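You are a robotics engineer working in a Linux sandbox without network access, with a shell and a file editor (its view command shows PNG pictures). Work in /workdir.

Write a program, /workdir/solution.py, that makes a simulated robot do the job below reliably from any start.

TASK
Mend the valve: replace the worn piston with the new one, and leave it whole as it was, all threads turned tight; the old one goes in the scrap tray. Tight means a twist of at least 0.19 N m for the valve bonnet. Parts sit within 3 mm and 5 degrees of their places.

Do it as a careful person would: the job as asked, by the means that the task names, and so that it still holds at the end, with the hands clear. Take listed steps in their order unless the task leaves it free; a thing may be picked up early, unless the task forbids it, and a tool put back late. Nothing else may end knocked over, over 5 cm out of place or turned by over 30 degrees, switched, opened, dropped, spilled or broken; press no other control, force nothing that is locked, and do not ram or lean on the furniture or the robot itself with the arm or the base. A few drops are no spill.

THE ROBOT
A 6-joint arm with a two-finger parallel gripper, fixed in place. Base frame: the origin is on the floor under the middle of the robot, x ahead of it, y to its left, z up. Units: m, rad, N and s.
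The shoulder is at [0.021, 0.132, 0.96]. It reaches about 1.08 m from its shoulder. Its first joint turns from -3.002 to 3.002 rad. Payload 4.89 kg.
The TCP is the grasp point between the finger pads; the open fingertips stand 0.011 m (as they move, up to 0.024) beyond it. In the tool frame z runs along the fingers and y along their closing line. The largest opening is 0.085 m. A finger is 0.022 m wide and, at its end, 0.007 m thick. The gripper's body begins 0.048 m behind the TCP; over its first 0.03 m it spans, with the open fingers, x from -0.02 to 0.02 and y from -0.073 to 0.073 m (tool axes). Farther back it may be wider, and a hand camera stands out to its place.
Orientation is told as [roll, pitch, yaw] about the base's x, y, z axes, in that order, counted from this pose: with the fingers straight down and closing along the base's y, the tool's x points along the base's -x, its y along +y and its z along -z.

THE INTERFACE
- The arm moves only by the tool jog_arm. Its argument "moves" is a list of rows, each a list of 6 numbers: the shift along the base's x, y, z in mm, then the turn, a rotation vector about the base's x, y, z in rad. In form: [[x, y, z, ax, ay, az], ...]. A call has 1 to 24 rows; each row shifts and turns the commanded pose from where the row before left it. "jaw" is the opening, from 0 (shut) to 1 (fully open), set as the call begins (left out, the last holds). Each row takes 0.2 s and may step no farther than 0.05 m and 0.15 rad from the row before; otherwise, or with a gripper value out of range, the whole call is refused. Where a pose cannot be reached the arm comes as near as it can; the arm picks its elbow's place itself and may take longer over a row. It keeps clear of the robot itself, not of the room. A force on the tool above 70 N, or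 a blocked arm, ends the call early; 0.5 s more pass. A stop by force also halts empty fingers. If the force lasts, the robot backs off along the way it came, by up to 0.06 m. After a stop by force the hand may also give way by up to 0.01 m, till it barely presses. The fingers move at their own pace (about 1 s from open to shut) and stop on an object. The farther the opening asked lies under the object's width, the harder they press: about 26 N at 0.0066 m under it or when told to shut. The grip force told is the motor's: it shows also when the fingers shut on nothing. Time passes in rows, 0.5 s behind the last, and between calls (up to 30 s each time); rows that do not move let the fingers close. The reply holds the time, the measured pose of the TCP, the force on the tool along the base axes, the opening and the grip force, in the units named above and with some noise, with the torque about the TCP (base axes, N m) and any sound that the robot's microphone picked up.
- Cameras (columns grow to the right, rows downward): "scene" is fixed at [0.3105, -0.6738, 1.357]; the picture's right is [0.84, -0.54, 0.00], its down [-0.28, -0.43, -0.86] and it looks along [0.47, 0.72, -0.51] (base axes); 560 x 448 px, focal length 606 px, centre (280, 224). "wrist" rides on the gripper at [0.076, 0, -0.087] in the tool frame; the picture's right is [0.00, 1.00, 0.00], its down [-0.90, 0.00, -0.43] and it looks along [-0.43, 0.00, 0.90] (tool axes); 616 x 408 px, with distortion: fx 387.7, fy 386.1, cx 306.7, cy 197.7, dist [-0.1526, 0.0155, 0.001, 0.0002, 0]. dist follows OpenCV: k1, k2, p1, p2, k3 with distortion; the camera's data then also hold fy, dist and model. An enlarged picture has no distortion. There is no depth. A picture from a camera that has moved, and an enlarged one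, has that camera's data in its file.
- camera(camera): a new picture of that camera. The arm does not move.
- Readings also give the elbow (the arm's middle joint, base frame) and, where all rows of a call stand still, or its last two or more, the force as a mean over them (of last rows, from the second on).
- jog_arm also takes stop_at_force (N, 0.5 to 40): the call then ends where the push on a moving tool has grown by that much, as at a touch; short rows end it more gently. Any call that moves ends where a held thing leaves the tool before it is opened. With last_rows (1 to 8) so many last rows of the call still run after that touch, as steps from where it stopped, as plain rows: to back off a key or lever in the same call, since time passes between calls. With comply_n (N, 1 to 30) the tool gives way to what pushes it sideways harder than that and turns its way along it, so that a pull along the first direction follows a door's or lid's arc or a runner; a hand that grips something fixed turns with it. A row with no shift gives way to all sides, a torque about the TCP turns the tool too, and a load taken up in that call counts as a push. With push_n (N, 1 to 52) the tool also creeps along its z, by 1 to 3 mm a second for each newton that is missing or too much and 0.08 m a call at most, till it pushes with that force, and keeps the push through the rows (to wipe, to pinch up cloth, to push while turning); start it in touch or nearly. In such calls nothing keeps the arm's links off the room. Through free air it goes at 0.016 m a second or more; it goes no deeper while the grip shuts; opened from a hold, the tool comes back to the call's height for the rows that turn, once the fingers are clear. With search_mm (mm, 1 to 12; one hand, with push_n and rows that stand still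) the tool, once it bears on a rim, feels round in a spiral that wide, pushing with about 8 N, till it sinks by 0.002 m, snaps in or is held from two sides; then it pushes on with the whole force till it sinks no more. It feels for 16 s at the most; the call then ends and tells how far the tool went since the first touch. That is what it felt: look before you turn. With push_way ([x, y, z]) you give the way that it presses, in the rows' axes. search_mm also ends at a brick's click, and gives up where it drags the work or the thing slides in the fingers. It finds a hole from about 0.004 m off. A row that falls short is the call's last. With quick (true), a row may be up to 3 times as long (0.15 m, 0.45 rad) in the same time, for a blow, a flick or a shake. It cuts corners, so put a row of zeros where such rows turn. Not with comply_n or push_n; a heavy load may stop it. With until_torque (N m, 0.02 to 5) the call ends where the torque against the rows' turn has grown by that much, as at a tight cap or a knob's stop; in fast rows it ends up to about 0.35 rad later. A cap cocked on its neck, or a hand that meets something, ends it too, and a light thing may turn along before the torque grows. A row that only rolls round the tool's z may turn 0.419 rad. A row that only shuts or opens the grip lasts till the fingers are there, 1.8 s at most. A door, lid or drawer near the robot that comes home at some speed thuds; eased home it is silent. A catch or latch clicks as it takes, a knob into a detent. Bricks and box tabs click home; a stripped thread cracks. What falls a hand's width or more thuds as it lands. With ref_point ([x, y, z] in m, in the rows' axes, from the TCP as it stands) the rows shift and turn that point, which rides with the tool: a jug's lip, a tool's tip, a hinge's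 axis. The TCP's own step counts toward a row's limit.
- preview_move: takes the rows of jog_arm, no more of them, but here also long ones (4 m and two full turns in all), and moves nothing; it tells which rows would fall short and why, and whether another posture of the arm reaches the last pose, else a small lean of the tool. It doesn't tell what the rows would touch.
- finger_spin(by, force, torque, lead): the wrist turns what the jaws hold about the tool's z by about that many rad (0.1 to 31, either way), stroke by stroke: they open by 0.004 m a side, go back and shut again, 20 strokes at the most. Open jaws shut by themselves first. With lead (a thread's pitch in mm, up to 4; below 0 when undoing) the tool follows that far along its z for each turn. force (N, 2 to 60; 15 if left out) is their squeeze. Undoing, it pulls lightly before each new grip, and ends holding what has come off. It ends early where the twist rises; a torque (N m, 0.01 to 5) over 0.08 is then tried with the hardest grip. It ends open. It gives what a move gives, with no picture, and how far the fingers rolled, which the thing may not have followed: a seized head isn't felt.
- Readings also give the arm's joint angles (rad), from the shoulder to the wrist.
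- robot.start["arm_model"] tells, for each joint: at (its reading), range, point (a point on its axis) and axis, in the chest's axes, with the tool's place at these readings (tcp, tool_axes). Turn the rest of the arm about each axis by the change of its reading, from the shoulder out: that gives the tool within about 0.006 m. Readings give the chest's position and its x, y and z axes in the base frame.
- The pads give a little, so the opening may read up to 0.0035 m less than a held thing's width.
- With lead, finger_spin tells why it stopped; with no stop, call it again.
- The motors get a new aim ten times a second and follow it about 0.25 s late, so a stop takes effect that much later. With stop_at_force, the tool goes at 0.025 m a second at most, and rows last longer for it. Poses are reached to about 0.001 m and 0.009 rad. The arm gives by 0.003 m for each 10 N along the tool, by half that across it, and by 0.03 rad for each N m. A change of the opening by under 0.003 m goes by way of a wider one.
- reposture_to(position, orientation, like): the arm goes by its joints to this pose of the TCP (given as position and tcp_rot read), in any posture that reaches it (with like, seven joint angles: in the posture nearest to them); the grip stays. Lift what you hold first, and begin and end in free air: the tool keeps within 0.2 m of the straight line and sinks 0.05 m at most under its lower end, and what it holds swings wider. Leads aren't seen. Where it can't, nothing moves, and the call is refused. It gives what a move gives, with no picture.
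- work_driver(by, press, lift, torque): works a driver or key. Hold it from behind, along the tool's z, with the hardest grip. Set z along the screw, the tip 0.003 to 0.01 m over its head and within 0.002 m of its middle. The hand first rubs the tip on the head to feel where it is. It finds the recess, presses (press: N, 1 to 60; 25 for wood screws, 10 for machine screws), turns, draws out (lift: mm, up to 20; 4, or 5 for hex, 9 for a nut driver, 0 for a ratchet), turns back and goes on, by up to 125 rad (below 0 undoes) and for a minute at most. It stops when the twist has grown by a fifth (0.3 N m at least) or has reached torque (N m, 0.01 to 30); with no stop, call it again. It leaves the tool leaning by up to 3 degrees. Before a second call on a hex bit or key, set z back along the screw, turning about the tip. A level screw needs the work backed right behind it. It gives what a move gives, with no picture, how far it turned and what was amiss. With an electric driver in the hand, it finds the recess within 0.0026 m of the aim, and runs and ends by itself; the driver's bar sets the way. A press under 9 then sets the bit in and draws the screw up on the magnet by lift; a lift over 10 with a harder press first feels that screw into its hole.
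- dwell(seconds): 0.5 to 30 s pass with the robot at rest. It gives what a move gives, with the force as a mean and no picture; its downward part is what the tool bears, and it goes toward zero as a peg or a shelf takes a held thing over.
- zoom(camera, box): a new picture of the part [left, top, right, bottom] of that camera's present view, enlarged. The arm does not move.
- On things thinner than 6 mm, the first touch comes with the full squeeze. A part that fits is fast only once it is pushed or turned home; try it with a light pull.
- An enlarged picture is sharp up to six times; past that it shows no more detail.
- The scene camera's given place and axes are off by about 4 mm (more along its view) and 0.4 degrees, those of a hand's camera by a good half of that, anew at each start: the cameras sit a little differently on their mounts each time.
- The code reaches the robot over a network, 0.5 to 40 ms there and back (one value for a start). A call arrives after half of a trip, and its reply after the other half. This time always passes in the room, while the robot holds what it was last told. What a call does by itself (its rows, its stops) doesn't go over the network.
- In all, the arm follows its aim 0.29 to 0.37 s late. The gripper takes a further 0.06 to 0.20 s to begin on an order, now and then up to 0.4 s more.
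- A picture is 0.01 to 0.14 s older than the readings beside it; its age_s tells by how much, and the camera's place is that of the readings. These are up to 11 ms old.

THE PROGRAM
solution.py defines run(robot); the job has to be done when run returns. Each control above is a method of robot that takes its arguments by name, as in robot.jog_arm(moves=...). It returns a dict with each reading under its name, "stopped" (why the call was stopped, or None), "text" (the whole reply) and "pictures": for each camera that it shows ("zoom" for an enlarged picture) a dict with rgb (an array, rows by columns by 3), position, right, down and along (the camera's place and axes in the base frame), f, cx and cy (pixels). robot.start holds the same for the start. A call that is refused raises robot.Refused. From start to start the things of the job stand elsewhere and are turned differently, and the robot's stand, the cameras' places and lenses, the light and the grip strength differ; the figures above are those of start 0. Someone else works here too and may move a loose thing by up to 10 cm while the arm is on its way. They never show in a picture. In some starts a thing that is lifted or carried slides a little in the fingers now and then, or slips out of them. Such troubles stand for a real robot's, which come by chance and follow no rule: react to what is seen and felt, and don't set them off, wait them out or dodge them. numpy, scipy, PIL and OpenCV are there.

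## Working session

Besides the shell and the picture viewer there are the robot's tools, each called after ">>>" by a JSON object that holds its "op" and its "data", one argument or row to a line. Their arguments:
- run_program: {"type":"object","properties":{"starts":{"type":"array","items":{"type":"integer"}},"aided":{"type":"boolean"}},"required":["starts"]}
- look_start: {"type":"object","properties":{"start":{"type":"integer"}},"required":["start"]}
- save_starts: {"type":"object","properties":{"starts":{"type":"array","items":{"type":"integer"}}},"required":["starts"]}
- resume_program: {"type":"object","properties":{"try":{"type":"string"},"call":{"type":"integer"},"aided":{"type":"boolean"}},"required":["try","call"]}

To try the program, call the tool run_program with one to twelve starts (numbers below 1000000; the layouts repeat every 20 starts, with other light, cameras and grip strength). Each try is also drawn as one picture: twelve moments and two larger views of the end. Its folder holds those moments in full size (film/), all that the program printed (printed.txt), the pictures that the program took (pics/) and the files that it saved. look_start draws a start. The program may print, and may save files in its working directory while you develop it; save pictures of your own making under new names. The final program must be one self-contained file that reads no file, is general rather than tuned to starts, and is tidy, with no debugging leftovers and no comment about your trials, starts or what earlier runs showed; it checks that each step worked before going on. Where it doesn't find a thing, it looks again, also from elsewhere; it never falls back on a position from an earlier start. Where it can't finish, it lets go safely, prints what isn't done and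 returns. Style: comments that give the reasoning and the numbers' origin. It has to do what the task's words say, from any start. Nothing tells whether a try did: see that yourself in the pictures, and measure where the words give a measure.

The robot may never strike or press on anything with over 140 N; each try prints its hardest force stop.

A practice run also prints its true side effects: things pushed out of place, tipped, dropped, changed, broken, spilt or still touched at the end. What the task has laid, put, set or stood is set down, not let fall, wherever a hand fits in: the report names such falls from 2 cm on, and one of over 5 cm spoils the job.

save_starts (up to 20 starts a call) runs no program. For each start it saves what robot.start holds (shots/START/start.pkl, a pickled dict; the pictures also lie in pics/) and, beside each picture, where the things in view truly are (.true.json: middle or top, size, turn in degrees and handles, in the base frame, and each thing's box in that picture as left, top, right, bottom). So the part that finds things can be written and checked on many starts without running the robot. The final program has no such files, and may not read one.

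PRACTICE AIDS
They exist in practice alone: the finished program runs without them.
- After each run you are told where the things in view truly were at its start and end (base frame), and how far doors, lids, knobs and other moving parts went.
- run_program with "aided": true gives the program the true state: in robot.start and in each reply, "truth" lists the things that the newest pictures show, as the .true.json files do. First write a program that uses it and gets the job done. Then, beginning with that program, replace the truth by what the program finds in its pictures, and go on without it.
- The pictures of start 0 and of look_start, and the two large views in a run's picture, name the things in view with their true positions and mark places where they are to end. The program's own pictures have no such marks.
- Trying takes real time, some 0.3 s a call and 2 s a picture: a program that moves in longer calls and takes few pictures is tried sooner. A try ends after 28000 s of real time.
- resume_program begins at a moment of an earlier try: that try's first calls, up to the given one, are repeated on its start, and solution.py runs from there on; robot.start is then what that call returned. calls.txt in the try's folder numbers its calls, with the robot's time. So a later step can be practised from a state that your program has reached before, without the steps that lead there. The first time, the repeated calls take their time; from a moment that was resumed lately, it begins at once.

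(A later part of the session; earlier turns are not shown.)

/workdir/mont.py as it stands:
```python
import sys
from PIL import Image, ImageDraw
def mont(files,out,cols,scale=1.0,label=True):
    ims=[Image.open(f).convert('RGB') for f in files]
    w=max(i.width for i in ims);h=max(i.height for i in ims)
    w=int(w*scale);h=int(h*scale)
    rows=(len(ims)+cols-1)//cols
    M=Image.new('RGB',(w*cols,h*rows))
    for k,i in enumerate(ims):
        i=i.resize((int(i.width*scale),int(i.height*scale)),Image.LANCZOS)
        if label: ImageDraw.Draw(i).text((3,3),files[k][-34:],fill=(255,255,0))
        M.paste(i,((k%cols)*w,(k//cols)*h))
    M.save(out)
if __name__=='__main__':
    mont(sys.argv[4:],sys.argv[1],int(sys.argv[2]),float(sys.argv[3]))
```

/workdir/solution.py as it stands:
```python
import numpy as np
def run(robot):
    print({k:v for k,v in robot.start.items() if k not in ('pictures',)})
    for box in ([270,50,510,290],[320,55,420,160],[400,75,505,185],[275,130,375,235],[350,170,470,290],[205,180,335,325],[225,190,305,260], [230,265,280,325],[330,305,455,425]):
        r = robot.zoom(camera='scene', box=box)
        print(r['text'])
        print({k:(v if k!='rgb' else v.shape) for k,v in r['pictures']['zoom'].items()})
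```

View /workdir/v/a.png

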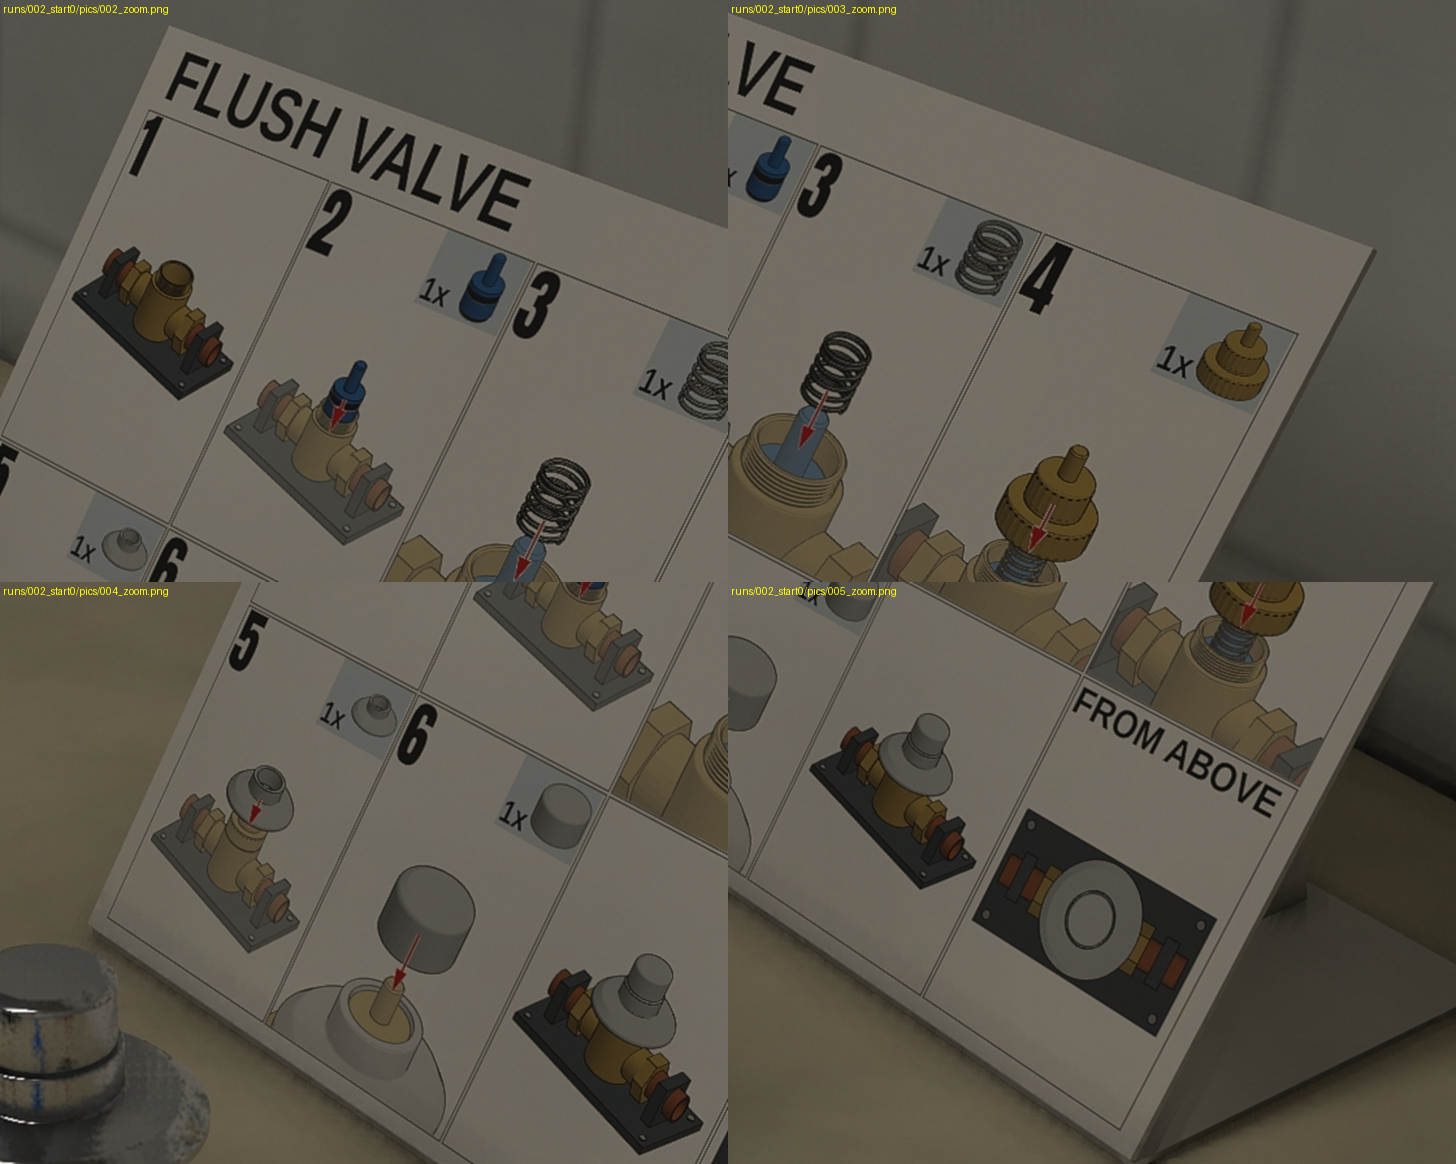

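View /workdir/v/b.png

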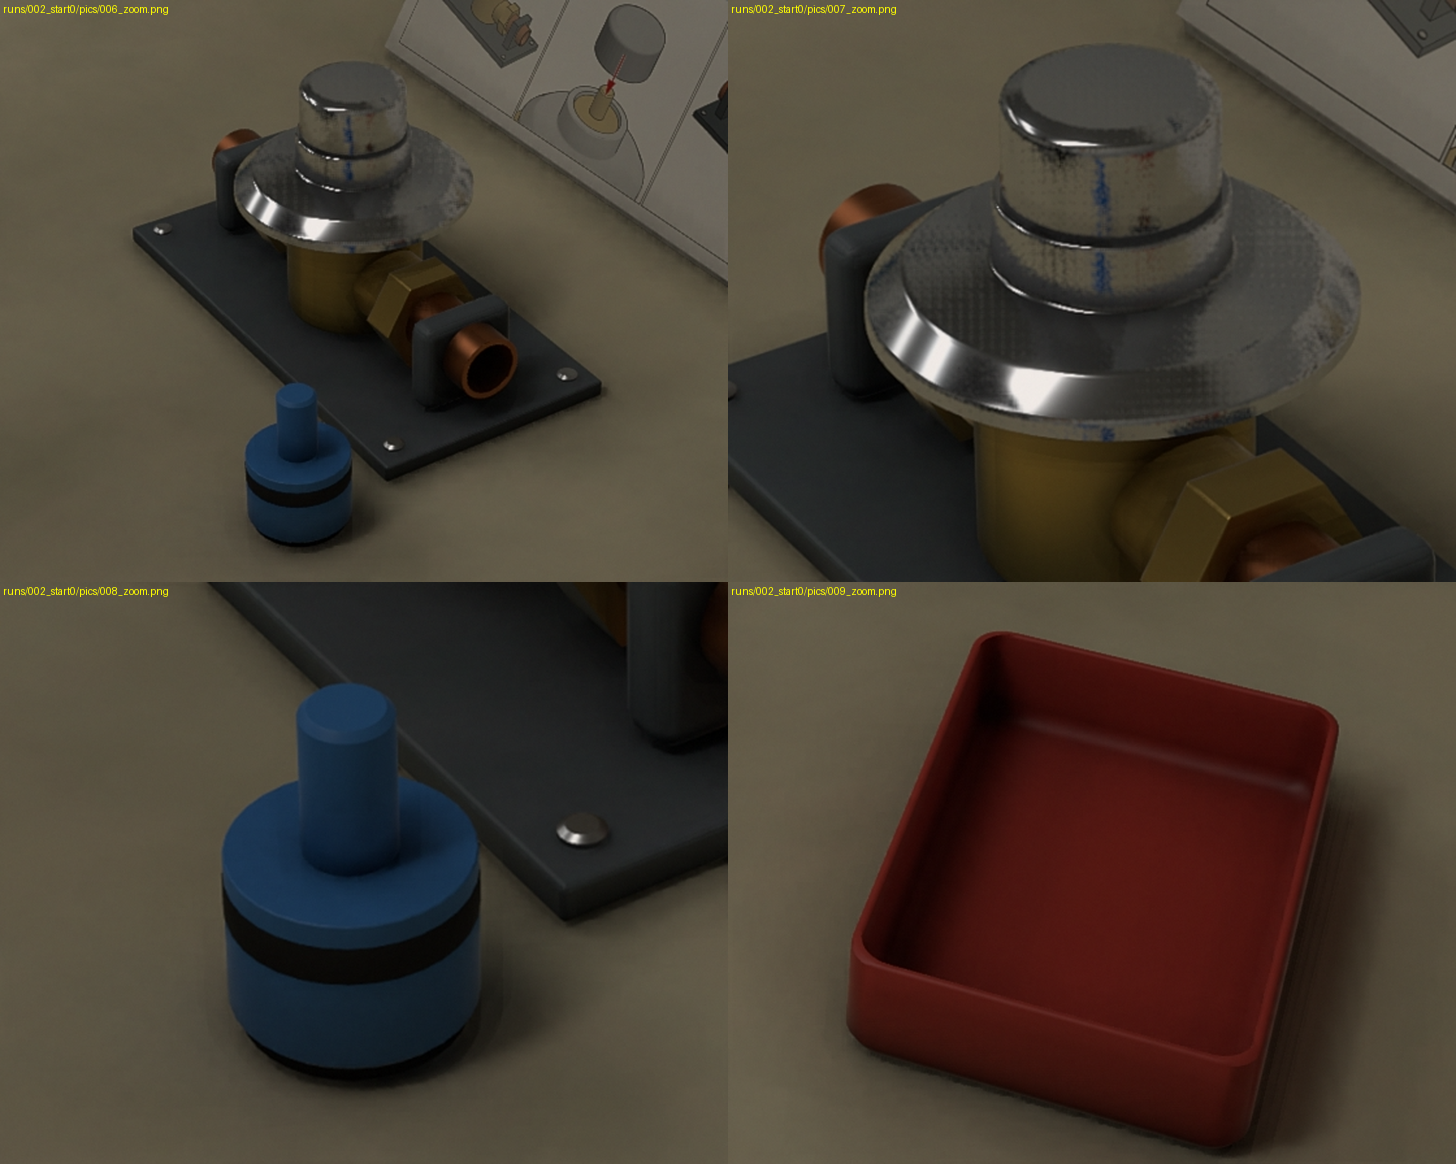

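View /workdir/v/c.png

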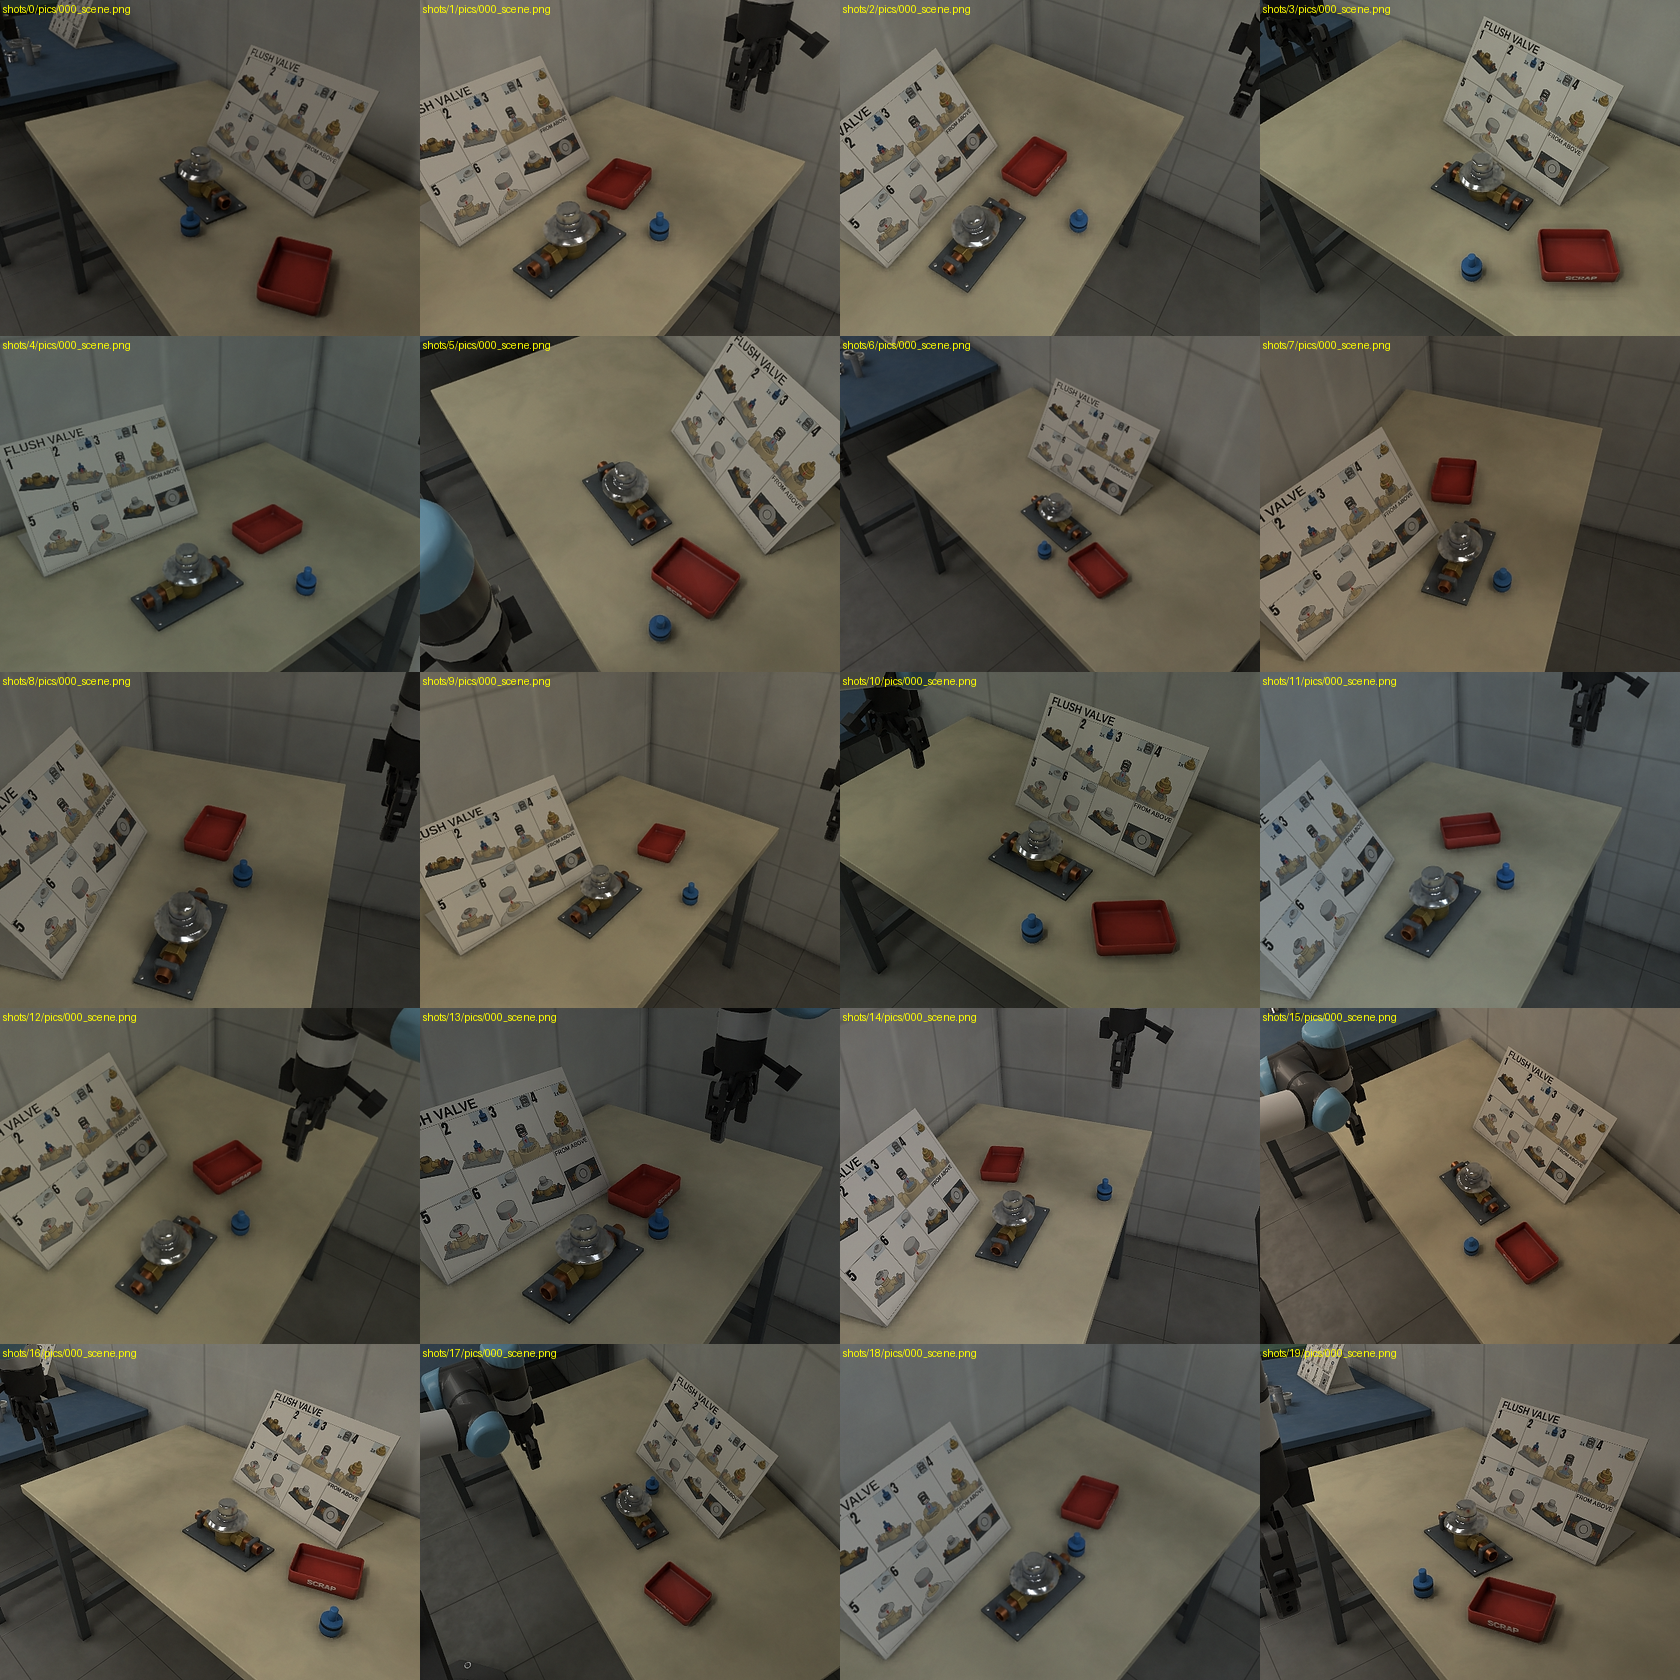

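```bash
cd /workdir; python3 -c "
import pickle,numpy as np
np.set_printoptions(precision=3,suppress=True,linewidth=200)
for i in range(20):
    d=pickle.load(open(f'shots/{i}/start.pkl','rb'))
    s=d['pictures']['scene'];w=d['pictures']['wrist']
    print(i,d['position'],d['tcp_rot'],d['chest position'],d['joint angles'],'| scene',s['position'],s['f'],s['rgb'].shape,s.get('dist'),'| wrist',w['position']-np.array(d['position']),w['along'],w['f'],w['rgb'].shape,w.get('dist'))
print(d.keys(), w.keys())
"; cat runs/002_start0/calls.txt; python3 -c "import cv2,scipy,numpy;print(cv2.__version__,scipy.__version__,numpy.__version__)"; python3 --version
```

```text
0 [0.4273, 0.2483, 1.0445] [0.0, 0.0, 0.0] [-0.0, 0.0001, 0.96] [0.288, -0.136, 0.0, 1.95, 1.813, 1.571, 0.288] | scene [ 0.31  -0.674  1.357] 606.5 (448, 560, 3) None | wrist [-0.076  0.     0.087] [ 0.43   0.    -0.903] 387.7 (408, 616, 3) [-0.153  0.015  0.001  0.     0.   ]
1 [0.5997, -0.2065, 1.0865] [0.0, 0.0, 0.0] [-0.0, -0.0001, 0.9601] [-0.599, 0.173, 0.0, 1.525, 1.698, 1.571, -0.599] | scene [0.351 0.426 1.383] 571.3 (448, 560, 3) None | wrist [-0.075 -0.     0.087] [ 0.431 -0.    -0.902] 387.7 (408, 616, 3) [-0.153  0.015  0.001  0.     0.   ]
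2 [0.4086, -0.4444, 1.0986] [0.0, 0.0, 0.0] [0.0001, 0.0001, 0.96] [-1.145, 0.138, 0.0, 1.536, 1.674, 1.571, -1.145] | scene [0.397 0.228 1.585] 557.0 (448, 560, 3) None | wrist [-0.075  0.001  0.087] [ 0.43  -0.    -0.903] 387.7 (408, 616, 3) [-0.153  0.015  0.001  0.     0.   ]
3 [0.529, 0.1846, 1.1111] [0.0, 0.0, 0.0] [0.0001, 0.0001, 0.9599] [0.106, -0.01, 0.0, 1.663, 1.651, 1.571, 0.106] | scene [ 0.119 -0.46   1.554] 615.4 (448, 560, 3) None | wrist [-0.075  0.     0.087] [ 0.43   0.002 -0.903] 387.7 (408, 616, 3) [-0.153  0.015  0.001  0.     0.   ]
4 [0.4695, -0.4227, 1.065] [0.0, 0.0, 0.0] [0.0, 0.0, 0.9601] [-1.031, 0.206, 0.0, 1.541, 1.747, 1.571, -1.031] | scene [0.128 0.356 1.439] 615.4 (448, 560, 3) None | wrist [-0.076  0.001  0.087] [ 0.43  -0.    -0.903] 387.7 (408, 616, 3) [-0.153  0.015  0.001  0.     0.   ]
5 [0.3543, -0.2694, 1.0332] [0.0, 0.0, 0.0] [0.0001, -0.0001, 0.96] [-1.084, -0.248, 0.0, 2.068, 1.82, 1.571, -1.084] | scene [ 0.392 -0.494  1.596] 608.2 (448, 560, 3) None | wrist [-0.076  0.     0.087] [ 0.43  -0.    -0.903] 387.7 (408, 616, 3) [-0.153  0.015  0.001  0.     0.   ]
6 [0.4056, 0.3012, 1.1161] [0.0, 0.0, 0.0] [-0.0001, -0.0, 0.96] [0.421, -0.124, 0.0, 1.756, 1.63, 1.571, 0.421] | scene [ 0.236 -0.663  1.87 ] 615.4 (448, 560, 3) None | wrist [-0.076 -0.001  0.087] [ 0.43  -0.001 -0.903] 387.7 (408, 616, 3) [-0.153  0.015  0.001  0.     0.   ]
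7 [0.3824, -0.2038, 1.0963] [0.0, 0.0, 0.0] [0.0001, 0.0001, 0.9601] [-0.923, -0.321, 0.0, 1.955, 1.635, 1.571, -0.923] | scene [0.561 0.483 1.596] 585.6 (448, 560, 3) None | wrist [-0.075 -0.     0.087] [ 0.43  -0.001 -0.903] 387.7 (408, 616, 3) [-0.153  0.015  0.001  0.     0.   ]
8 [0.4388, -0.1352, 1.0165] [0.0, 0.0, 0.0] [-0.0002, 0.0, 0.9598] [-0.682, -0.227, 0.0, 2.096, 1.871, 1.571, -0.682] | scene [0.543 0.474 1.444] 592.2 (448, 560, 3) None | wrist [-0.076 -0.001  0.087] [ 0.431  0.    -0.903] 387.7 (408, 616, 3) [-0.153  0.015  0.001  0.     0.   ]
9 [0.3955, -0.3382, 1.0098] [0.0, 0.0, 0.0] [-0.0001, -0.0001, 0.96] [-1.075, -0.028, 0.0, 1.944, 1.916, 1.571, -1.075] | scene [0.317 0.516 1.485] 523.0 (448, 560, 3) None | wrist [-0.076  0.     0.087] [ 0.431 -0.002 -0.902] 387.7 (408, 616, 3) [-0.153  0.015  0.001  0.     0.   ]
10 [0.5549, 0.2279, 1.0212] [0.0, 0.0, 0.0] [-0.0001, -0.0, 0.9601] [0.183, 0.127, 0.0, 1.749, 1.878, 1.571, 0.183] | scene [ 0.083 -0.465  1.505] 615.4 (448, 560, 3) None | wrist [-0.076 -0.001  0.087] [ 0.431  0.001 -0.902] 387.7 (408, 616, 3) [-0.153  0.015  0.001  0.     0.   ]
11 [0.5847, -0.204, 1.1017] [0.0, 0.0, 0.0] [-0.0, 0.0, 0.9598] [-0.611, 0.134, 0.0, 1.532, 1.667, 1.571, -0.611] | scene [0.38  0.632 1.43 ] 597.5 (448, 560, 3) None | wrist [-0.076  0.001  0.087] [ 0.431 -0.    -0.902] 387.7 (408, 616, 3) [-0.153  0.015  0.001  0.     0.   ]
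12 [0.5428, -0.0456, 1.0797] [0.0, 0.0, 0.0] [-0.0, 0.0001, 0.9599] [-0.374, -0.049, 0.0, 1.78, 1.731, 1.571, -0.374] | scene [0.389 0.474 1.529] 569.5 (448, 560, 3) None | wrist [-0.076 -0.001  0.087] [ 0.43   0.001 -0.903] 387.7 (408, 616, 3) [-0.153  0.015  0.001  0.     0.   ]
13 [0.5775, -0.2465, 1.0094] [0.0, 0.0, 0.0] [0.0001, -0.0, 0.96] [-0.681, 0.204, 0.0, 1.691, 1.895, 1.571, -0.681] | scene [0.315 0.425 1.352] 612.0 (448, 560, 3) None | wrist [-0.076 -0.001  0.087] [ 0.43  -0.001 -0.903] 387.7 (408, 616, 3) [-0.153  0.015  0.001  0.     0.   ]
14 [0.5429, -0.1402, 1.1113] [0.0, -0.002, 0.0] [-0.0002, -0.0001, 0.96] [-0.553, -0.016, 0.0, 1.667, 1.653, 1.571, -0.552] | scene [0.394 0.752 1.462] 554.0 (448, 560, 3) None | wrist [-0.076  0.001  0.087] [ 0.431 -0.    -0.902] 387.7 (408, 616, 3) [-0.153  0.015  0.001  0.     0.   ]
15 [0.5204, 0.2077, 1.0457] [0.0, 0.0, 0.0] [0.0001, 0.0001, 0.96] [0.155, 0.017, 0.0, 1.805, 1.822, 1.571, 0.155] | scene [ 0.298 -0.621  1.883] 615.4 (448, 560, 3) None | wrist [-0.075 -0.     0.087] [ 0.43   0.001 -0.903] 387.7 (408, 616, 3) [-0.153  0.015  0.001  0.     0.   ]
16 [0.5277, 0.1882, 1.0402] [0.0, 0.0, 0.0] [-0.0001, 0.0, 0.9601] [0.113, 0.019, 0.0, 1.817, 1.836, 1.571, 0.113] | scene [ 0.234 -0.59   1.385] 539.4 (448, 560, 3) None | wrist [-0.076  0.     0.087] [ 0.43  -0.002 -0.903] 387.7 (408, 616, 3) [-0.153  0.015  0.001  0.     0.   ]
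17 [0.5419, 0.1423, 1.0658] [0.002, 0.0, 0.0] [0.0002, 0.0001, 0.9601] [0.016, 0.0, 0.0, 1.768, 1.768, 1.569, 0.016] | scene [ 0.364 -0.643  1.876] 615.4 (448, 560, 3) None | wrist [-0.075 -0.001  0.087] [ 0.432  0.002 -0.902] 387.7 (408, 616, 3) [-0.153  0.015  0.001  0.     0.   ]
18 [0.4739, -0.4339, 1.0212] [0.0, 0.0, 0.0] [-0.0002, 0.0001, 0.9599] [-1.035, 0.257, 0.0, 1.593, 1.85, 1.571, -1.035] | scene [0.368 0.328 1.58 ] 615.4 (448, 560, 3) None | wrist [-0.076  0.001  0.087] [ 0.431 -0.    -0.903] 387.7 (408, 616, 3) [-0.153  0.015  0.001  0.     0.   ]
19 [0.4184, -0.4316, 1.0904] [0.0, 0.0, 0.0] [-0.0002, -0.0002, 0.9599] [-1.119, 0.133, 0.0, 1.564, 1.696, 1.571, -1.119] | scene [ 0.37  -0.85   1.393] 615.4 (448, 560, 3) None | wrist [-0.076 -0.001  0.087] [ 0.429 -0.001 -0.903] 387.7 (408, 616, 3) [-0.153  0.015  0.001  0.     0.   ]
dict_keys(['stopped', 'text', 't', 'position', 'tcp_rot', 'ft_force', 'wrist_torque', 'opening', 'grasp_force', 'joint angles', 'elbow', 'chest position', 'chest axes', 'pictures', 'arm_model']) dict_keys(['position', 'right', 'down', 'along', 'f', 'cx', 'cy', 'fy', 'dist', 'model', 'age_s', 'rgb'])
1 0.1 s zoom
2 0.1 s zoom
3 0.2 s zoom
4 0.2 s zoom
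5 0.3 s zoom
6 0.3 s zoom
7 0.4 s zoom
8 0.5 s zoom
9 0.5 s zoom
4.12.0 1.16.1 2.3.5
Python 3.13.15
```

```bash
cd /workdir; cat > dev.py <<'EOF'
import numpy as np, math
from scipy.spatial.transform import Rotation as Rot
np.set_printoptions(precision=4,suppress=True,linewidth=200)
class A:
    def __init__(s,robot):
        s.r=robot; s.last=robot.start; s.truth=robot.start.get('truth')
    def note(s,r,tag=''):
        if 'position' in r: s.last=r
        if r.get('truth'): s.truth=r['truth']
        if 'position' in r:
            extra=[l for l in r['text'].split('\n') if not l.split(':')[0] in ('t','position','tcp_rot','ft_force','wrist_torque','opening','grasp_force','joint angles','elbow','chest position','chest axes')]
            print(tag,'t',r['t'],'p',r['position'],'rot',r['tcp_rot'],'F',r['ft_force'],'T',r['wrist_torque'],'o',r['opening'],'g',r['grasp_force'],'j6',r['joint angles'][-1],'stop',r['stopped'],extra,list(r.get('pictures',{})))
        return r
    @property
    def p(s): return np.array(s.last['position'])
    @property
    def R(s): return Rot.from_euler('xyz',s.last['tcp_rot'])
    def jog(s,rows,tag='jog',**k):
        return s.note(s.r.jog_arm(moves=[[float(x) for x in r] for r in rows],**k),tag)
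    def go(s,p,rpy=None,step=0.04,tag='go',**k):
        d=np.array(p)-s.p
        rv=np.zeros(3) if rpy is None else (Rot.from_euler('xyz',rpy)*s.R.inv()).as_rotvec()
        n=max(1,math.ceil(np.linalg.norm(d)/step),math.ceil(np.linalg.norm(rv)/0.14))
        row=list(d*1000/n)+list(rv/n)
        while n>0:
            m=min(n,24); r=s.jog([row]*m,tag,**k); n-=m
            if r['stopped']: break
        return r
    def dz(s,mm,n=1,**k):
        return s.jog([[0,0,mm/n,0,0,0]]*n,'dz%g'%mm,**k)
    def jaw(s,w,n=1): return s.jog([[0]*6]*n,'jaw',jaw=min(1,max(0,w/0.085)))
    def thing(s,name):
        for t in s.truth:
            if t['name']==name: return t
    def cam(s,c='wrist'):
        r=s.note(s.r.camera(camera=c),'cam'); return r['pictures'][c]
    def zoom_at(s,c,P,half):
        cam=s.camdata(c); u,v=proj(cam,P)
        d=(np.array(P)-cam['position'])@cam['along']; h=half*cam['f']/d
        H,W=cam['rgb'].shape[:2]
        box=[max(0,int(u-h*W/H)),max(0,int(v-h)),min(W,int(u+h*W/H)),min(H,int(v+h))]
        r=s.note(s.r.zoom(camera=c,box=box)); return r['pictures']['zoom']
    def camdata(s,c):
        if c=='scene':
            if not hasattr(s,'sc'): s.sc=s.r.start['pictures']['scene'] if 'scene' in s.r.start.get('pictures',{}) else s.cam('scene')
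            return s.sc
        return s.cam('wrist')
def proj(c,P):
    d=np.array(P)-c['position']; z=d@c['along']; x=d@c['right']/z; y=d@c['down']/z
    if c.get('dist') is not None:
        k1,k2,p1,p2,k3=c['dist']; r2=x*x+y*y; g=1+k1*r2+k2*r2*r2+k3*r2**3
        x,y=x*g+2*p1*x*y+p2*(r2+2*x*x), y*g+p1*(r2+2*y*y)+2*p2*x*y
    return c['cx']+c['f']*x, c['cy']+c.get('fy',c['f'])*y
EOF
cat > exp.py <<'EOF'
def run(robot):
    a=A(robot); V=np.array([0.79,0.1,0])
    a.go(V+[-0.05,0,1.04],[0,0,0]); a.cam()
    a.go(V+[0,0,0.95],[0,0,0]); a.cam()
    a.go(V+[0,0,0.89],[0,0,0]); a.cam()
    a.go(V+[0,0,0.852],[0,0,0],step=0.01); a.cam()
    a.jaw(0)
    a.jaw(0,3)
    a.zoom_at('scene',V+[0,0,0.85],0.06)
    for i in range(8): a.dz(2)
    a.zoom_at('scene',V+[0,0,0.85],0.06)
    a.dz(30,3)
    a.zoom_at('scene',V+[0,0,0.85],0.06)
    a.cam()
    print(a.truth)
EOF
cat dev.py exp.py > solution.py
```

```text
(no output)
```

>>> {"op": "run_program", "data": {
  "starts": [0],
  "aided": true
}}

```text
start 0: the program ran to its end; ended at 19 s after 23 calls; force stops 0; side effects: fv rose is still touched; picture: runs/003_start0/film.png
truly, at the start (base frame, m): new piston middle [0.694, -0.01, 0.771], turned 69.0 degrees; chrome rose middle [0.79, 0.1, 0.821], turned -90.0 degrees; push knob middle [0.79, 0.1, 0.848], turned -90.0 degrees; scrap top [0.782, -0.239, 0.744], turned -145.0 degrees
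truly, at the end (base frame, m): new piston middle [0.694, -0.01, 0.771], turned 69.0 degrees; chrome rose middle [0.79, 0.1, 0.866], turned -90.0 degrees; valve bonnet middle [0.79, 0.1, 0.825], turned -90.0 degrees; push knob middle [0.79, 0.1, 0.892], turned -90.0 degrees; scrap top [0.782, -0.239, 0.744], turned -145.0 degrees; valve leaflet middle [1.036, 0.092, 0.873], turned -89.0 degrees; scrap tray middle [0.782, -0.239, 0.757], turned -145.0 degrees
, 0.04, 0.0] o 0.05 g 25.5 j6 -0.045 stop None ["joints allow a turn about the tool's z of: [2.967, -2.967]"] []
dz2 t 13.3 p [0.7899, 0.1006, 0.8522] rot [0.0, 0.002, 0.0] F [-0.2, -0.7, -10.6] T [0.0, 0.0, 0.02] o 0.05 g 25.2 j6 -0.045 stop None ["joints allow a turn about the tool's z of: [2.967, -2.967]"] []
dz2 t 14.2 p [0.7893, 0.1002, 0.8584] rot [-0.002, -0.004, 0.0] F [0.9, 0.2, -1.0] T [-0.03, 0.01, -0.01] o 0.05 g 25.4 j6 -0.045 stop None ["joints allow a turn about the tool's z of: [2.967, -2.967]", 'heard: pop'] []
dz2 t 15.2 p [0.7897, 0.1005, 0.8598] rot [-0.002, -0.004, 0.0] F [0.9, 0.2, -0.9] T [-0.03, 0.03, -0.01] o 0.05 g 25.6 j6 -0.045 stop None ["joints allow a turn about the tool's z of: [2.967, -2.967]"] []
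dz2 t 16.1 p [0.7904, 0.1001, 0.8623] rot [-0.002, -0.002, 0.0] F [-0.2, 0.2, -1.6] T [-0.03, 0.0, -0.01] o 0.05 g 25.8 j6 -0.047 stop None ["joints allow a turn about the tool's z of: [2.967, -2.967]"] []
dz2 t 17.0 p [0.7896, 0.1004, 0.8639] rot [-0.002, -0.004, 0.0] F [-0.2, -0.2, -1.6] T [-0.02, 0.0, 0.0] o 0.05 g 25.5 j6 -0.045 stop None ["joints allow a turn about the tool's z of: [2.967, -2.967]"] []
dz2 t 18.0 p [0.7895, 0.1004, 0.8656] rot [-0.002, -0.004, 0.0] F [-0.1, 0.2, -1.4] T [-0.01, 0.02, -0.02] o 0.05 g 25.1 j6 -0.045 stop None ["joints allow a turn about the tool's z of: [2.967, -2.967]"] []
dz30 t 19.4 p [0.7895, 0.1002, 0.8963] rot [-0.002, -0.002, 0.0] F [-0.3, -0.6, -1.7] T [-0.02, 0.01, 0.03] o 0.05 g 25.0 j6 -0.045 stop None ["joints allow a turn about the tool's z of: [2.967, -2.967]"] []
[{'name': 'new piston', 'centre': [0.694, -0.01, 0.771], 'size': [0.042, 0.042, 0.062], 'yaw': 69.0, 'tilt': 0, 'foot_top_z': [0.74, 0.802]}, {'name': 'chrome rose', 'centre': [0.79, 0.1, 0.866], 'size': [0.104, 0.104, 0.029], 'yaw': -90.0, 'tilt': 0, 'foot_top_z': [0.851, 0.881]}, {'name': 'valve bonnet', 'centre': [0.79, 0.1, 0.825], 'size': [0.059, 0.059, 0.05], 'yaw': -90.0, 'tilt': 0, 'foot_top_z': [0.8, 0.85]}, {'name': 'push knob', 'centre': [0.79, 0.1, 0.892], 'size': [0.046, 0.046, 0.024], 'yaw': -90.0, 'tilt': 0, 'foot_top_z': [0.88, 0.904]}, {'name': 'scrap', 'top': [0.782, -0.239, 0.744], 'size': [0.144, 0.104], 'yaw': -145.0}, {'name': 'valve leaflet', 'centre': [1.036, 0.092, 0.873], 'size': [0.42, 0.193, 0.265], 'yaw': -89.0, 'tilt': 0, 'foot_top_z': [0.74, 1.005]}, {'name': 'scrap tray', 'centre': [0.782, -0.239, 0.757], 'size': [0.15, 0.11, 0.035], 'yaw': -145.0, 'tilt': 0, 'foot_top_z': [0.74, 0.775]}]
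```

```bash
cd /workdir; cut -c1-170 runs/003_start0/printed.txt | head -12; ls runs/003_start0/pics/*.png; cd runs/003_start0/pics; python3 /workdir/mont.py /workdir/v/a.png 3 1.0 $(ls *.png | grep -v ^000)
```

```text
go t 2.6 p [0.7394, 0.1012, 1.0389] rot [0.0, 0.002, 0.0] F [0.4, 0.3, -0.9] T [-0.02, 0.01, 0.01] o 0.0854 g 0.0 j6 -0.049 stop None ["joints allow a turn about the tool
go t 4.0 p [0.79, 0.0983, 0.9523] rot [0.0, 0.002, 0.0] F [-0.3, -0.2, 0.1] T [0.0, 0.01, 0.05] o 0.0854 g 0.1 j6 -0.049 stop None ["joints allow a turn about the tool's 
go t 5.2 p [0.7909, 0.1005, 0.8906] rot [0.0, 0.0, 0.0] F [0.7, -0.1, -0.1] T [0.04, 0.05, -0.01] o 0.0854 g 0.0 j6 -0.045 stop None ["joints allow a turn about the tool'
go t 6.8 p [0.7899, 0.1005, 0.8518] rot [0.0, 0.0, 0.0] F [0.1, -0.5, -0.2] T [0.0, 0.01, 0.0] o 0.0854 g 0.0 j6 -0.045 stop None ["joints allow a turn about the tool's z
jaw t 9.1 p [0.7899, 0.1006, 0.8513] rot [0.0, 0.0, 0.0] F [0.1, 0.6, -0.6] T [0.0, 0.0, -0.01] o 0.05 g 25.7 j6 -0.045 stop None ['mean force: [0.35, -0.09, 0.02]', "joi
jaw t 10.4 p [0.7899, 0.1006, 0.8513] rot [0.0, 0.0, 0.0] F [-0.3, 0.3, 0.7] T [-0.02, -0.05, 0.0] o 0.05 g 25.6 j6 -0.045 stop None ['mean force: [0.01, 0.27, 0.14]', "j
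dz2 t 11.4 p [0.7899, 0.1006, 0.8522] rot [0.0, 0.0, 0.0] F [0.0, -0.4, -3.2] T [0.01, -0.02, -0.03] o 0.05 g 25.7 j6 -0.045 stop None ["joints allow a turn about the too
dz2 t 12.3 p [0.7899, 0.1006, 0.8522] rot [0.0, 0.0, 0.0] F [0.8, -0.3, -5.6] T [0.04, 0.04, 0.0] o 0.05 g 25.5 j6 -0.045 stop None ["joints allow a turn about the tool's
dz2 t 13.3 p [0.7899, 0.1006, 0.8522] rot [0.0, 0.002, 0.0] F [-0.2, -0.7, -10.6] T [0.0, 0.0, 0.02] o 0.05 g 25.2 j6 -0.045 stop None ["joints allow a turn about the too
dz2 t 14.2 p [0.7893, 0.1002, 0.8584] rot [-0.002, -0.004, 0.0] F [0.9, 0.2, -1.0] T [-0.03, 0.01, -0.01] o 0.05 g 25.4 j6 -0.045 stop None ["joints allow a turn about th
dz2 t 15.2 p [0.7897, 0.1005, 0.8598] rot [-0.002, -0.004, 0.0] F [0.9, 0.2, -0.9] T [-0.03, 0.03, -0.01] o 0.05 g 25.6 j6 -0.045 stop None ["joints allow a turn about th
dz2 t 16.1 p [0.7904, 0.1001, 0.8623] rot [-0.002, -0.002, 0.0] F [-0.2, 0.2, -1.6] T [-0.03, 0.0, -0.01] o 0.05 g 25.8 j6 -0.047 stop None ["joints allow a turn about th
runs/003_start0/pics/000_scene.png
runs/003_start0/pics/000_wrist.png
runs/003_start0/pics/002_wrist.png
runs/003_start0/pics/004_wrist.png
runs/003_start0/pics/007_wrist.png
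runs/003_start0/pics/009_wrist.png
runs/003_start0/pics/013_zoom.png
runs/003_start0/pics/023_zoom.png
runs/003_start0/pics/025_zoom.png
runs/003_start0/pics/026_wrist.png
```

View /workdir/v/a.png

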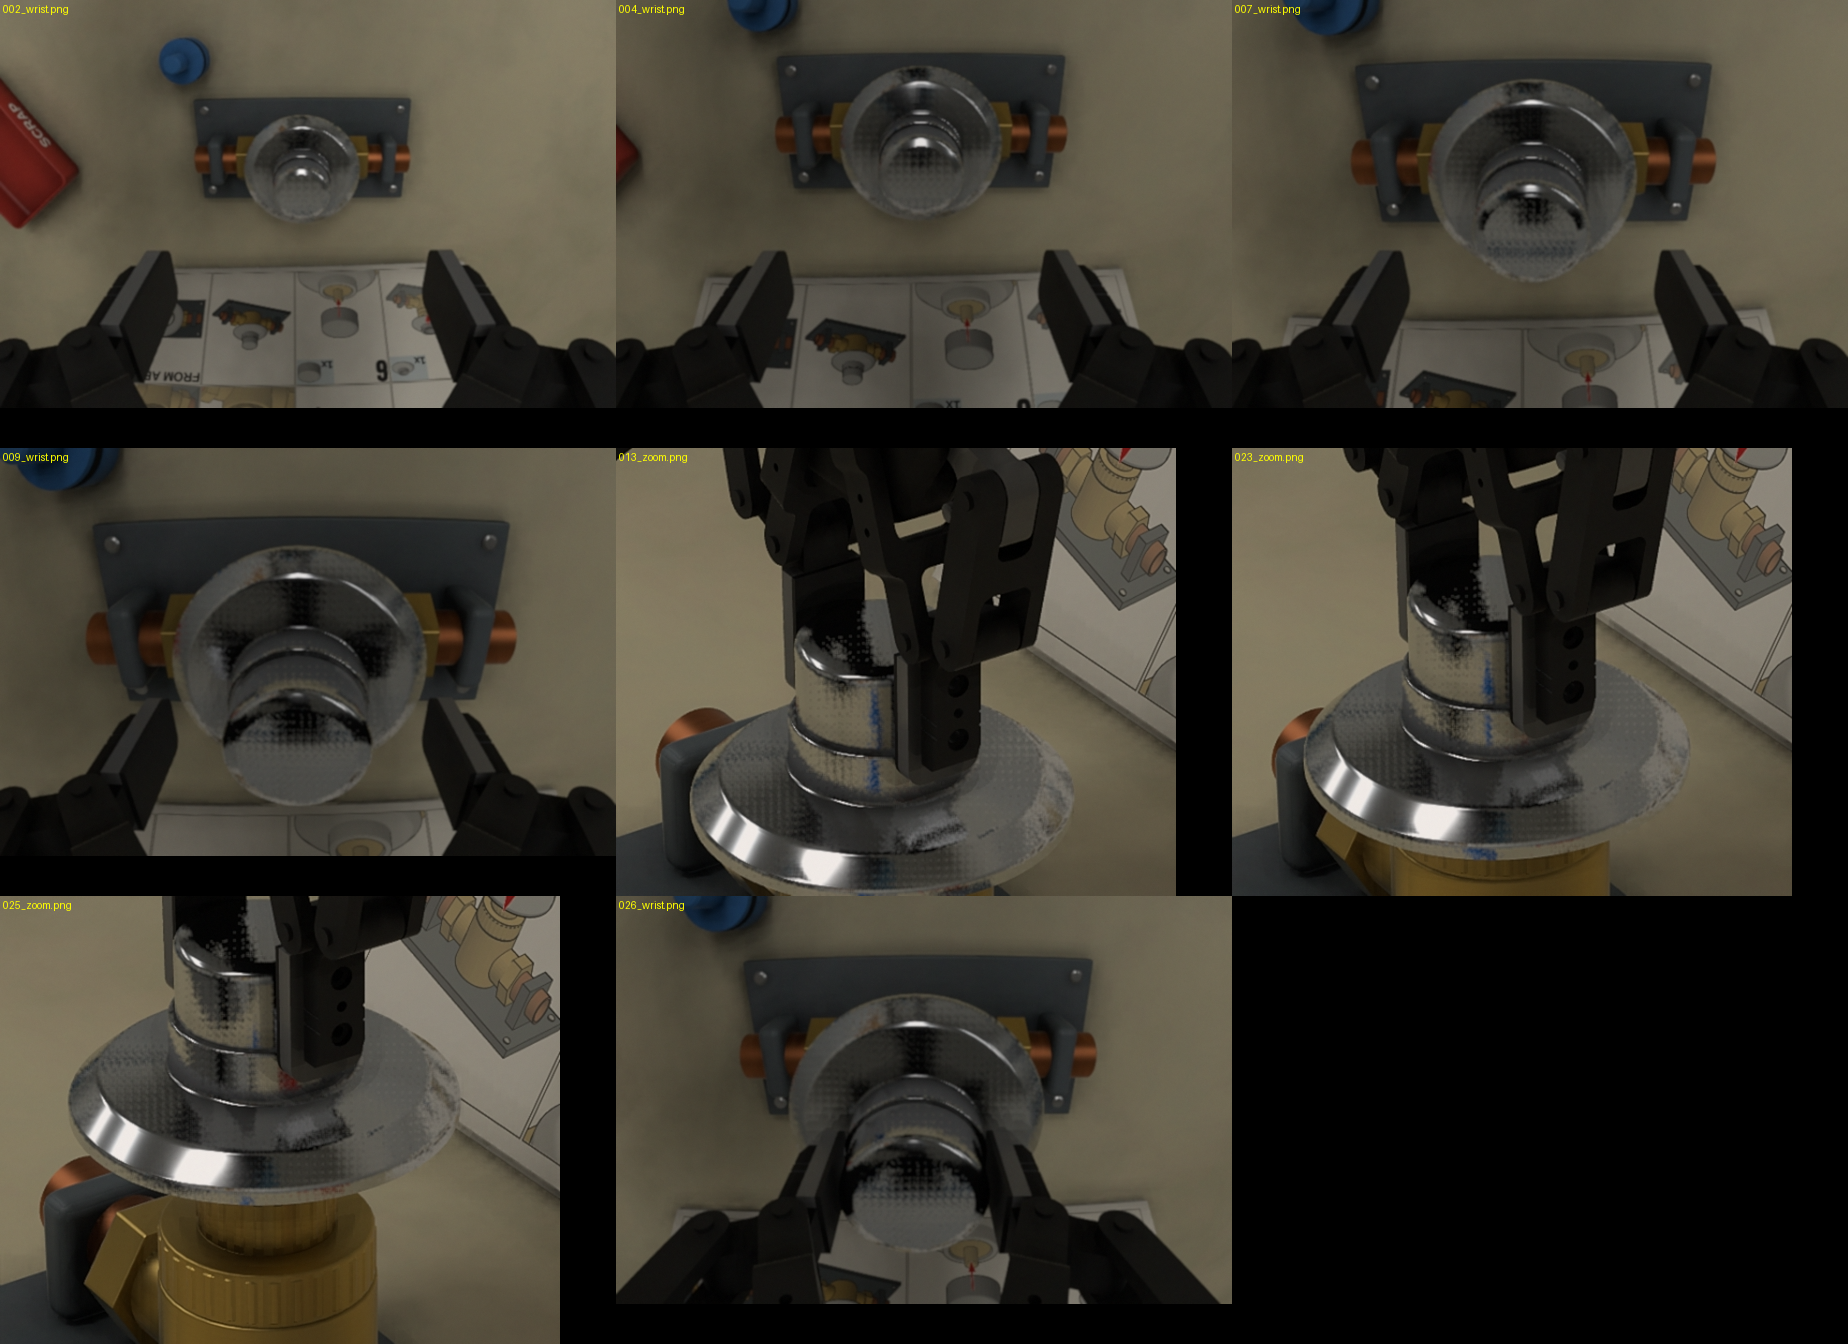

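```bash
cd /workdir; sed -i "s/if not l.split(':')\[0\] in (/if not l.startswith('joints allow') and not l.split(':')[0] in (/" dev.py
cat > exp.py <<'EOF'
def put(a,xy,zc,ztop=0.93):
    a.go([a.p[0],a.p[1],ztop],[0,0,0]); a.go([xy[0],xy[1],ztop],[0,0,0]); a.go([xy[0],xy[1],zc+0.012],[0,0,0])
    a.dz(-20,10,stop_at_force=3)
def run(robot):
    a=A(robot); V=np.array([0.79,0.1,0])
    a.go(V+[0,0,0.95],[0,0,0])
    a.go(V+[0,0,0.861],[0,0,0],step=0.02)
    a.jaw(0)
    a.zoom_at('scene',V+[0,0,0.85],0.06)
    for i in range(8): a.dz(1.5)
    a.dz(40,3)
    a.zoom_at('scene',V+[0,0,0.85],0.06)
    put(a,(0.64,0.2),0.765); a.jaw(0.085); a.dz(150,5)
    a.go(V+[0,0,0.93],[0,0,0]); a.cam()
    a.go(V+[0,0,0.846],[0,0,0],step=0.02)
    a.jaw(0)
    a.zoom_at('scene',V+[0,0,0.83],0.06)
    for i in range(4): a.dz(1.5)
    a.dz(60,3)
    a.zoom_at('scene',V+[0,0,0.82],0.06)
    put(a,(0.72,0.3),0.78); a.jaw(0.085); a.dz(150,5)
    a.go(V+[0,0,0.93],[0,0,0]); a.cam()
    a.zoom_at('scene',V+[0,0,0.82],0.045)
    print(a.truth)
    a.go(V+[0,0,0.825],[0,0,0],step=0.02); a.cam()
    a.jaw(0)
    a.zoom_at('scene',V+[0,0,0.82],0.045)
EOF
cat dev.py exp.py > solution.py
```

```text
(no output)
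```

>>> {"op": "run_program", "data": {
  "starts": [0],
  "aided": true
}}

```text
start 0: the program ran to its end; ended at 53 s after 44 calls; force stops 0; side effects: fv bonnet is still touched; picture: runs/004_start0/film.png
truly, at the start (base frame, m): new piston middle [0.694, -0.01, 0.771], turned 69.0 degrees; chrome rose middle [0.79, 0.1, 0.821], turned -90.0 degrees; push knob middle [0.79, 0.1, 0.848], turned -90.0 degrees; scrap top [0.782, -0.239, 0.744], turned -145.0 degrees
truly, at the end (base frame, m): new piston middle [0.694, -0.01, 0.771], turned 69.0 degrees; chrome rose middle [0.725, 0.299, 0.754], turned -91.0 degrees; valve bonnet middle [0.79, 0.1, 0.825], turned -90.0 degrees; push knob middle [0.641, 0.2, 0.752], turned -90.0 degrees; scrap top [0.782, -0.239, 0.744], turned -145.0 degrees; valve leaflet middle [1.036, 0.092, 0.873], turned -89.0 degrees; scrap tray middle [0.782, -0.239, 0.757], turned -145.0 degrees
2] o 0.05 g 25.6 j6 -0.051 stop None [] []
go t 39.8 p [0.7185, 0.2999, 0.9313] rot [0.002, -0.002, -0.003] F [-0.8, 0.9, -0.5] T [-0.04, -0.02, 0.02] o 0.05 g 25.5 j6 0.244 stop None [] []
go t 41.4 p [0.7215, 0.3018, 0.792] rot [0.002, 0.003, -0.003] F [0.1, -1.3, -0.7] T [-0.02, -0.04, -0.04] o 0.05 g 25.2 j6 0.246 stop None [] []
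dz-20 t 43.4 p [0.7216, 0.2995, 0.782] rot [0.0, 0.003, -0.003] F [0.8, -0.2, 0.3] T [-0.02, -0.02, -0.02] o 0.05 g 25.5 j6 0.244 stop stopped in row 8: the force on the tool changed by as much as was asked; the commanded pose now lies on the row's line, as far along as the tool got ["stopped in row 8: the force on the tool changed by as much as was asked; the commanded pose now lies on the row's line, as far along as the tool got"] []
jaw t 45.2 p [0.7216, 0.2994, 0.782] rot [0.0, 0.003, -0.003] F [0.7, -0.4, -0.2] T [-0.02, -0.04, 0.02] o 0.085 g 0.1 j6 0.243 stop None ['mean force: [-0.16, 0.07, 0.11]'] []
dz150 t 46.9 p [0.7208, 0.3008, 0.9322] rot [0.0, 0.002, -0.003] F [0.6, -0.3, 0.0] T [0.02, 0.02, -0.02] o 0.085 g 0.1 j6 0.244 stop None [] []
go t 49.0 p [0.7924, 0.0978, 0.9305] rot [0.0, 0.003, -0.003] F [0.6, -0.6, -0.1] T [-0.04, 0.0, 0.0] o 0.085 g 0.1 j6 -0.045 stop None [] []
[{'name': 'new piston', 'centre': [0.694, -0.01, 0.771], 'size': [0.042, 0.042, 0.062], 'yaw': 69.0, 'tilt': 0, 'foot_top_z': [0.74, 0.802]}, {'name': 'chrome rose', 'centre': [0.725, 0.299, 0.754], 'size': [0.104, 0.104, 0.029], 'yaw': -91.0, 'tilt': 0, 'foot_top_z': [0.74, 0.769]}, {'name': 'valve bonnet', 'centre': [0.79, 0.1, 0.825], 'size': [0.059, 0.059, 0.05], 'yaw': -90.0, 'tilt': 0, 'foot_top_z': [0.8, 0.85]}, {'name': 'push knob', 'centre': [0.641, 0.2, 0.752], 'size': [0.046, 0.046, 0.024], 'yaw': -90.0, 'tilt': 0, 'foot_top_z': [0.74, 0.763]}, {'name': 'scrap', 'top': [0.782, -0.239, 0.744], 'size': [0.144, 0.104], 'yaw': -145.0}, {'name': 'valve leaflet', 'centre': [1.036, 0.092, 0.873], 'size': [0.42, 0.193, 0.265], 'yaw': -89.0, 'tilt': 0, 'foot_top_z': [0.74, 1.005]}, {'name': 'scrap tray', 'centre': [0.782, -0.239, 0.757], 'size': [0.15, 0.11, 0.035], 'yaw': -145.0, 'tilt':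 0, 'foot_top_z': [0.74, 0.775]}]
go t 51.0 p [0.7898, 0.1001, 0.8246] rot [0.002, -0.003, 0.004] F [-0.5, -0.3, 0.3] T [0.03, -0.01, 0.03] o 0.085 g 0.0 j6 -0.052 stop None [] []
jaw t 53.3 p [0.7899, 0.1, 0.8244] rot [0.002, -0.002, 0.004] F [0.4, 0.0, 0.6] T [-0.16, -0.1, 0.04] o 0.0586 g 25.5 j6 -0.052 stop None ['mean force: [0.1, -0.19, -0.11]'] []
```

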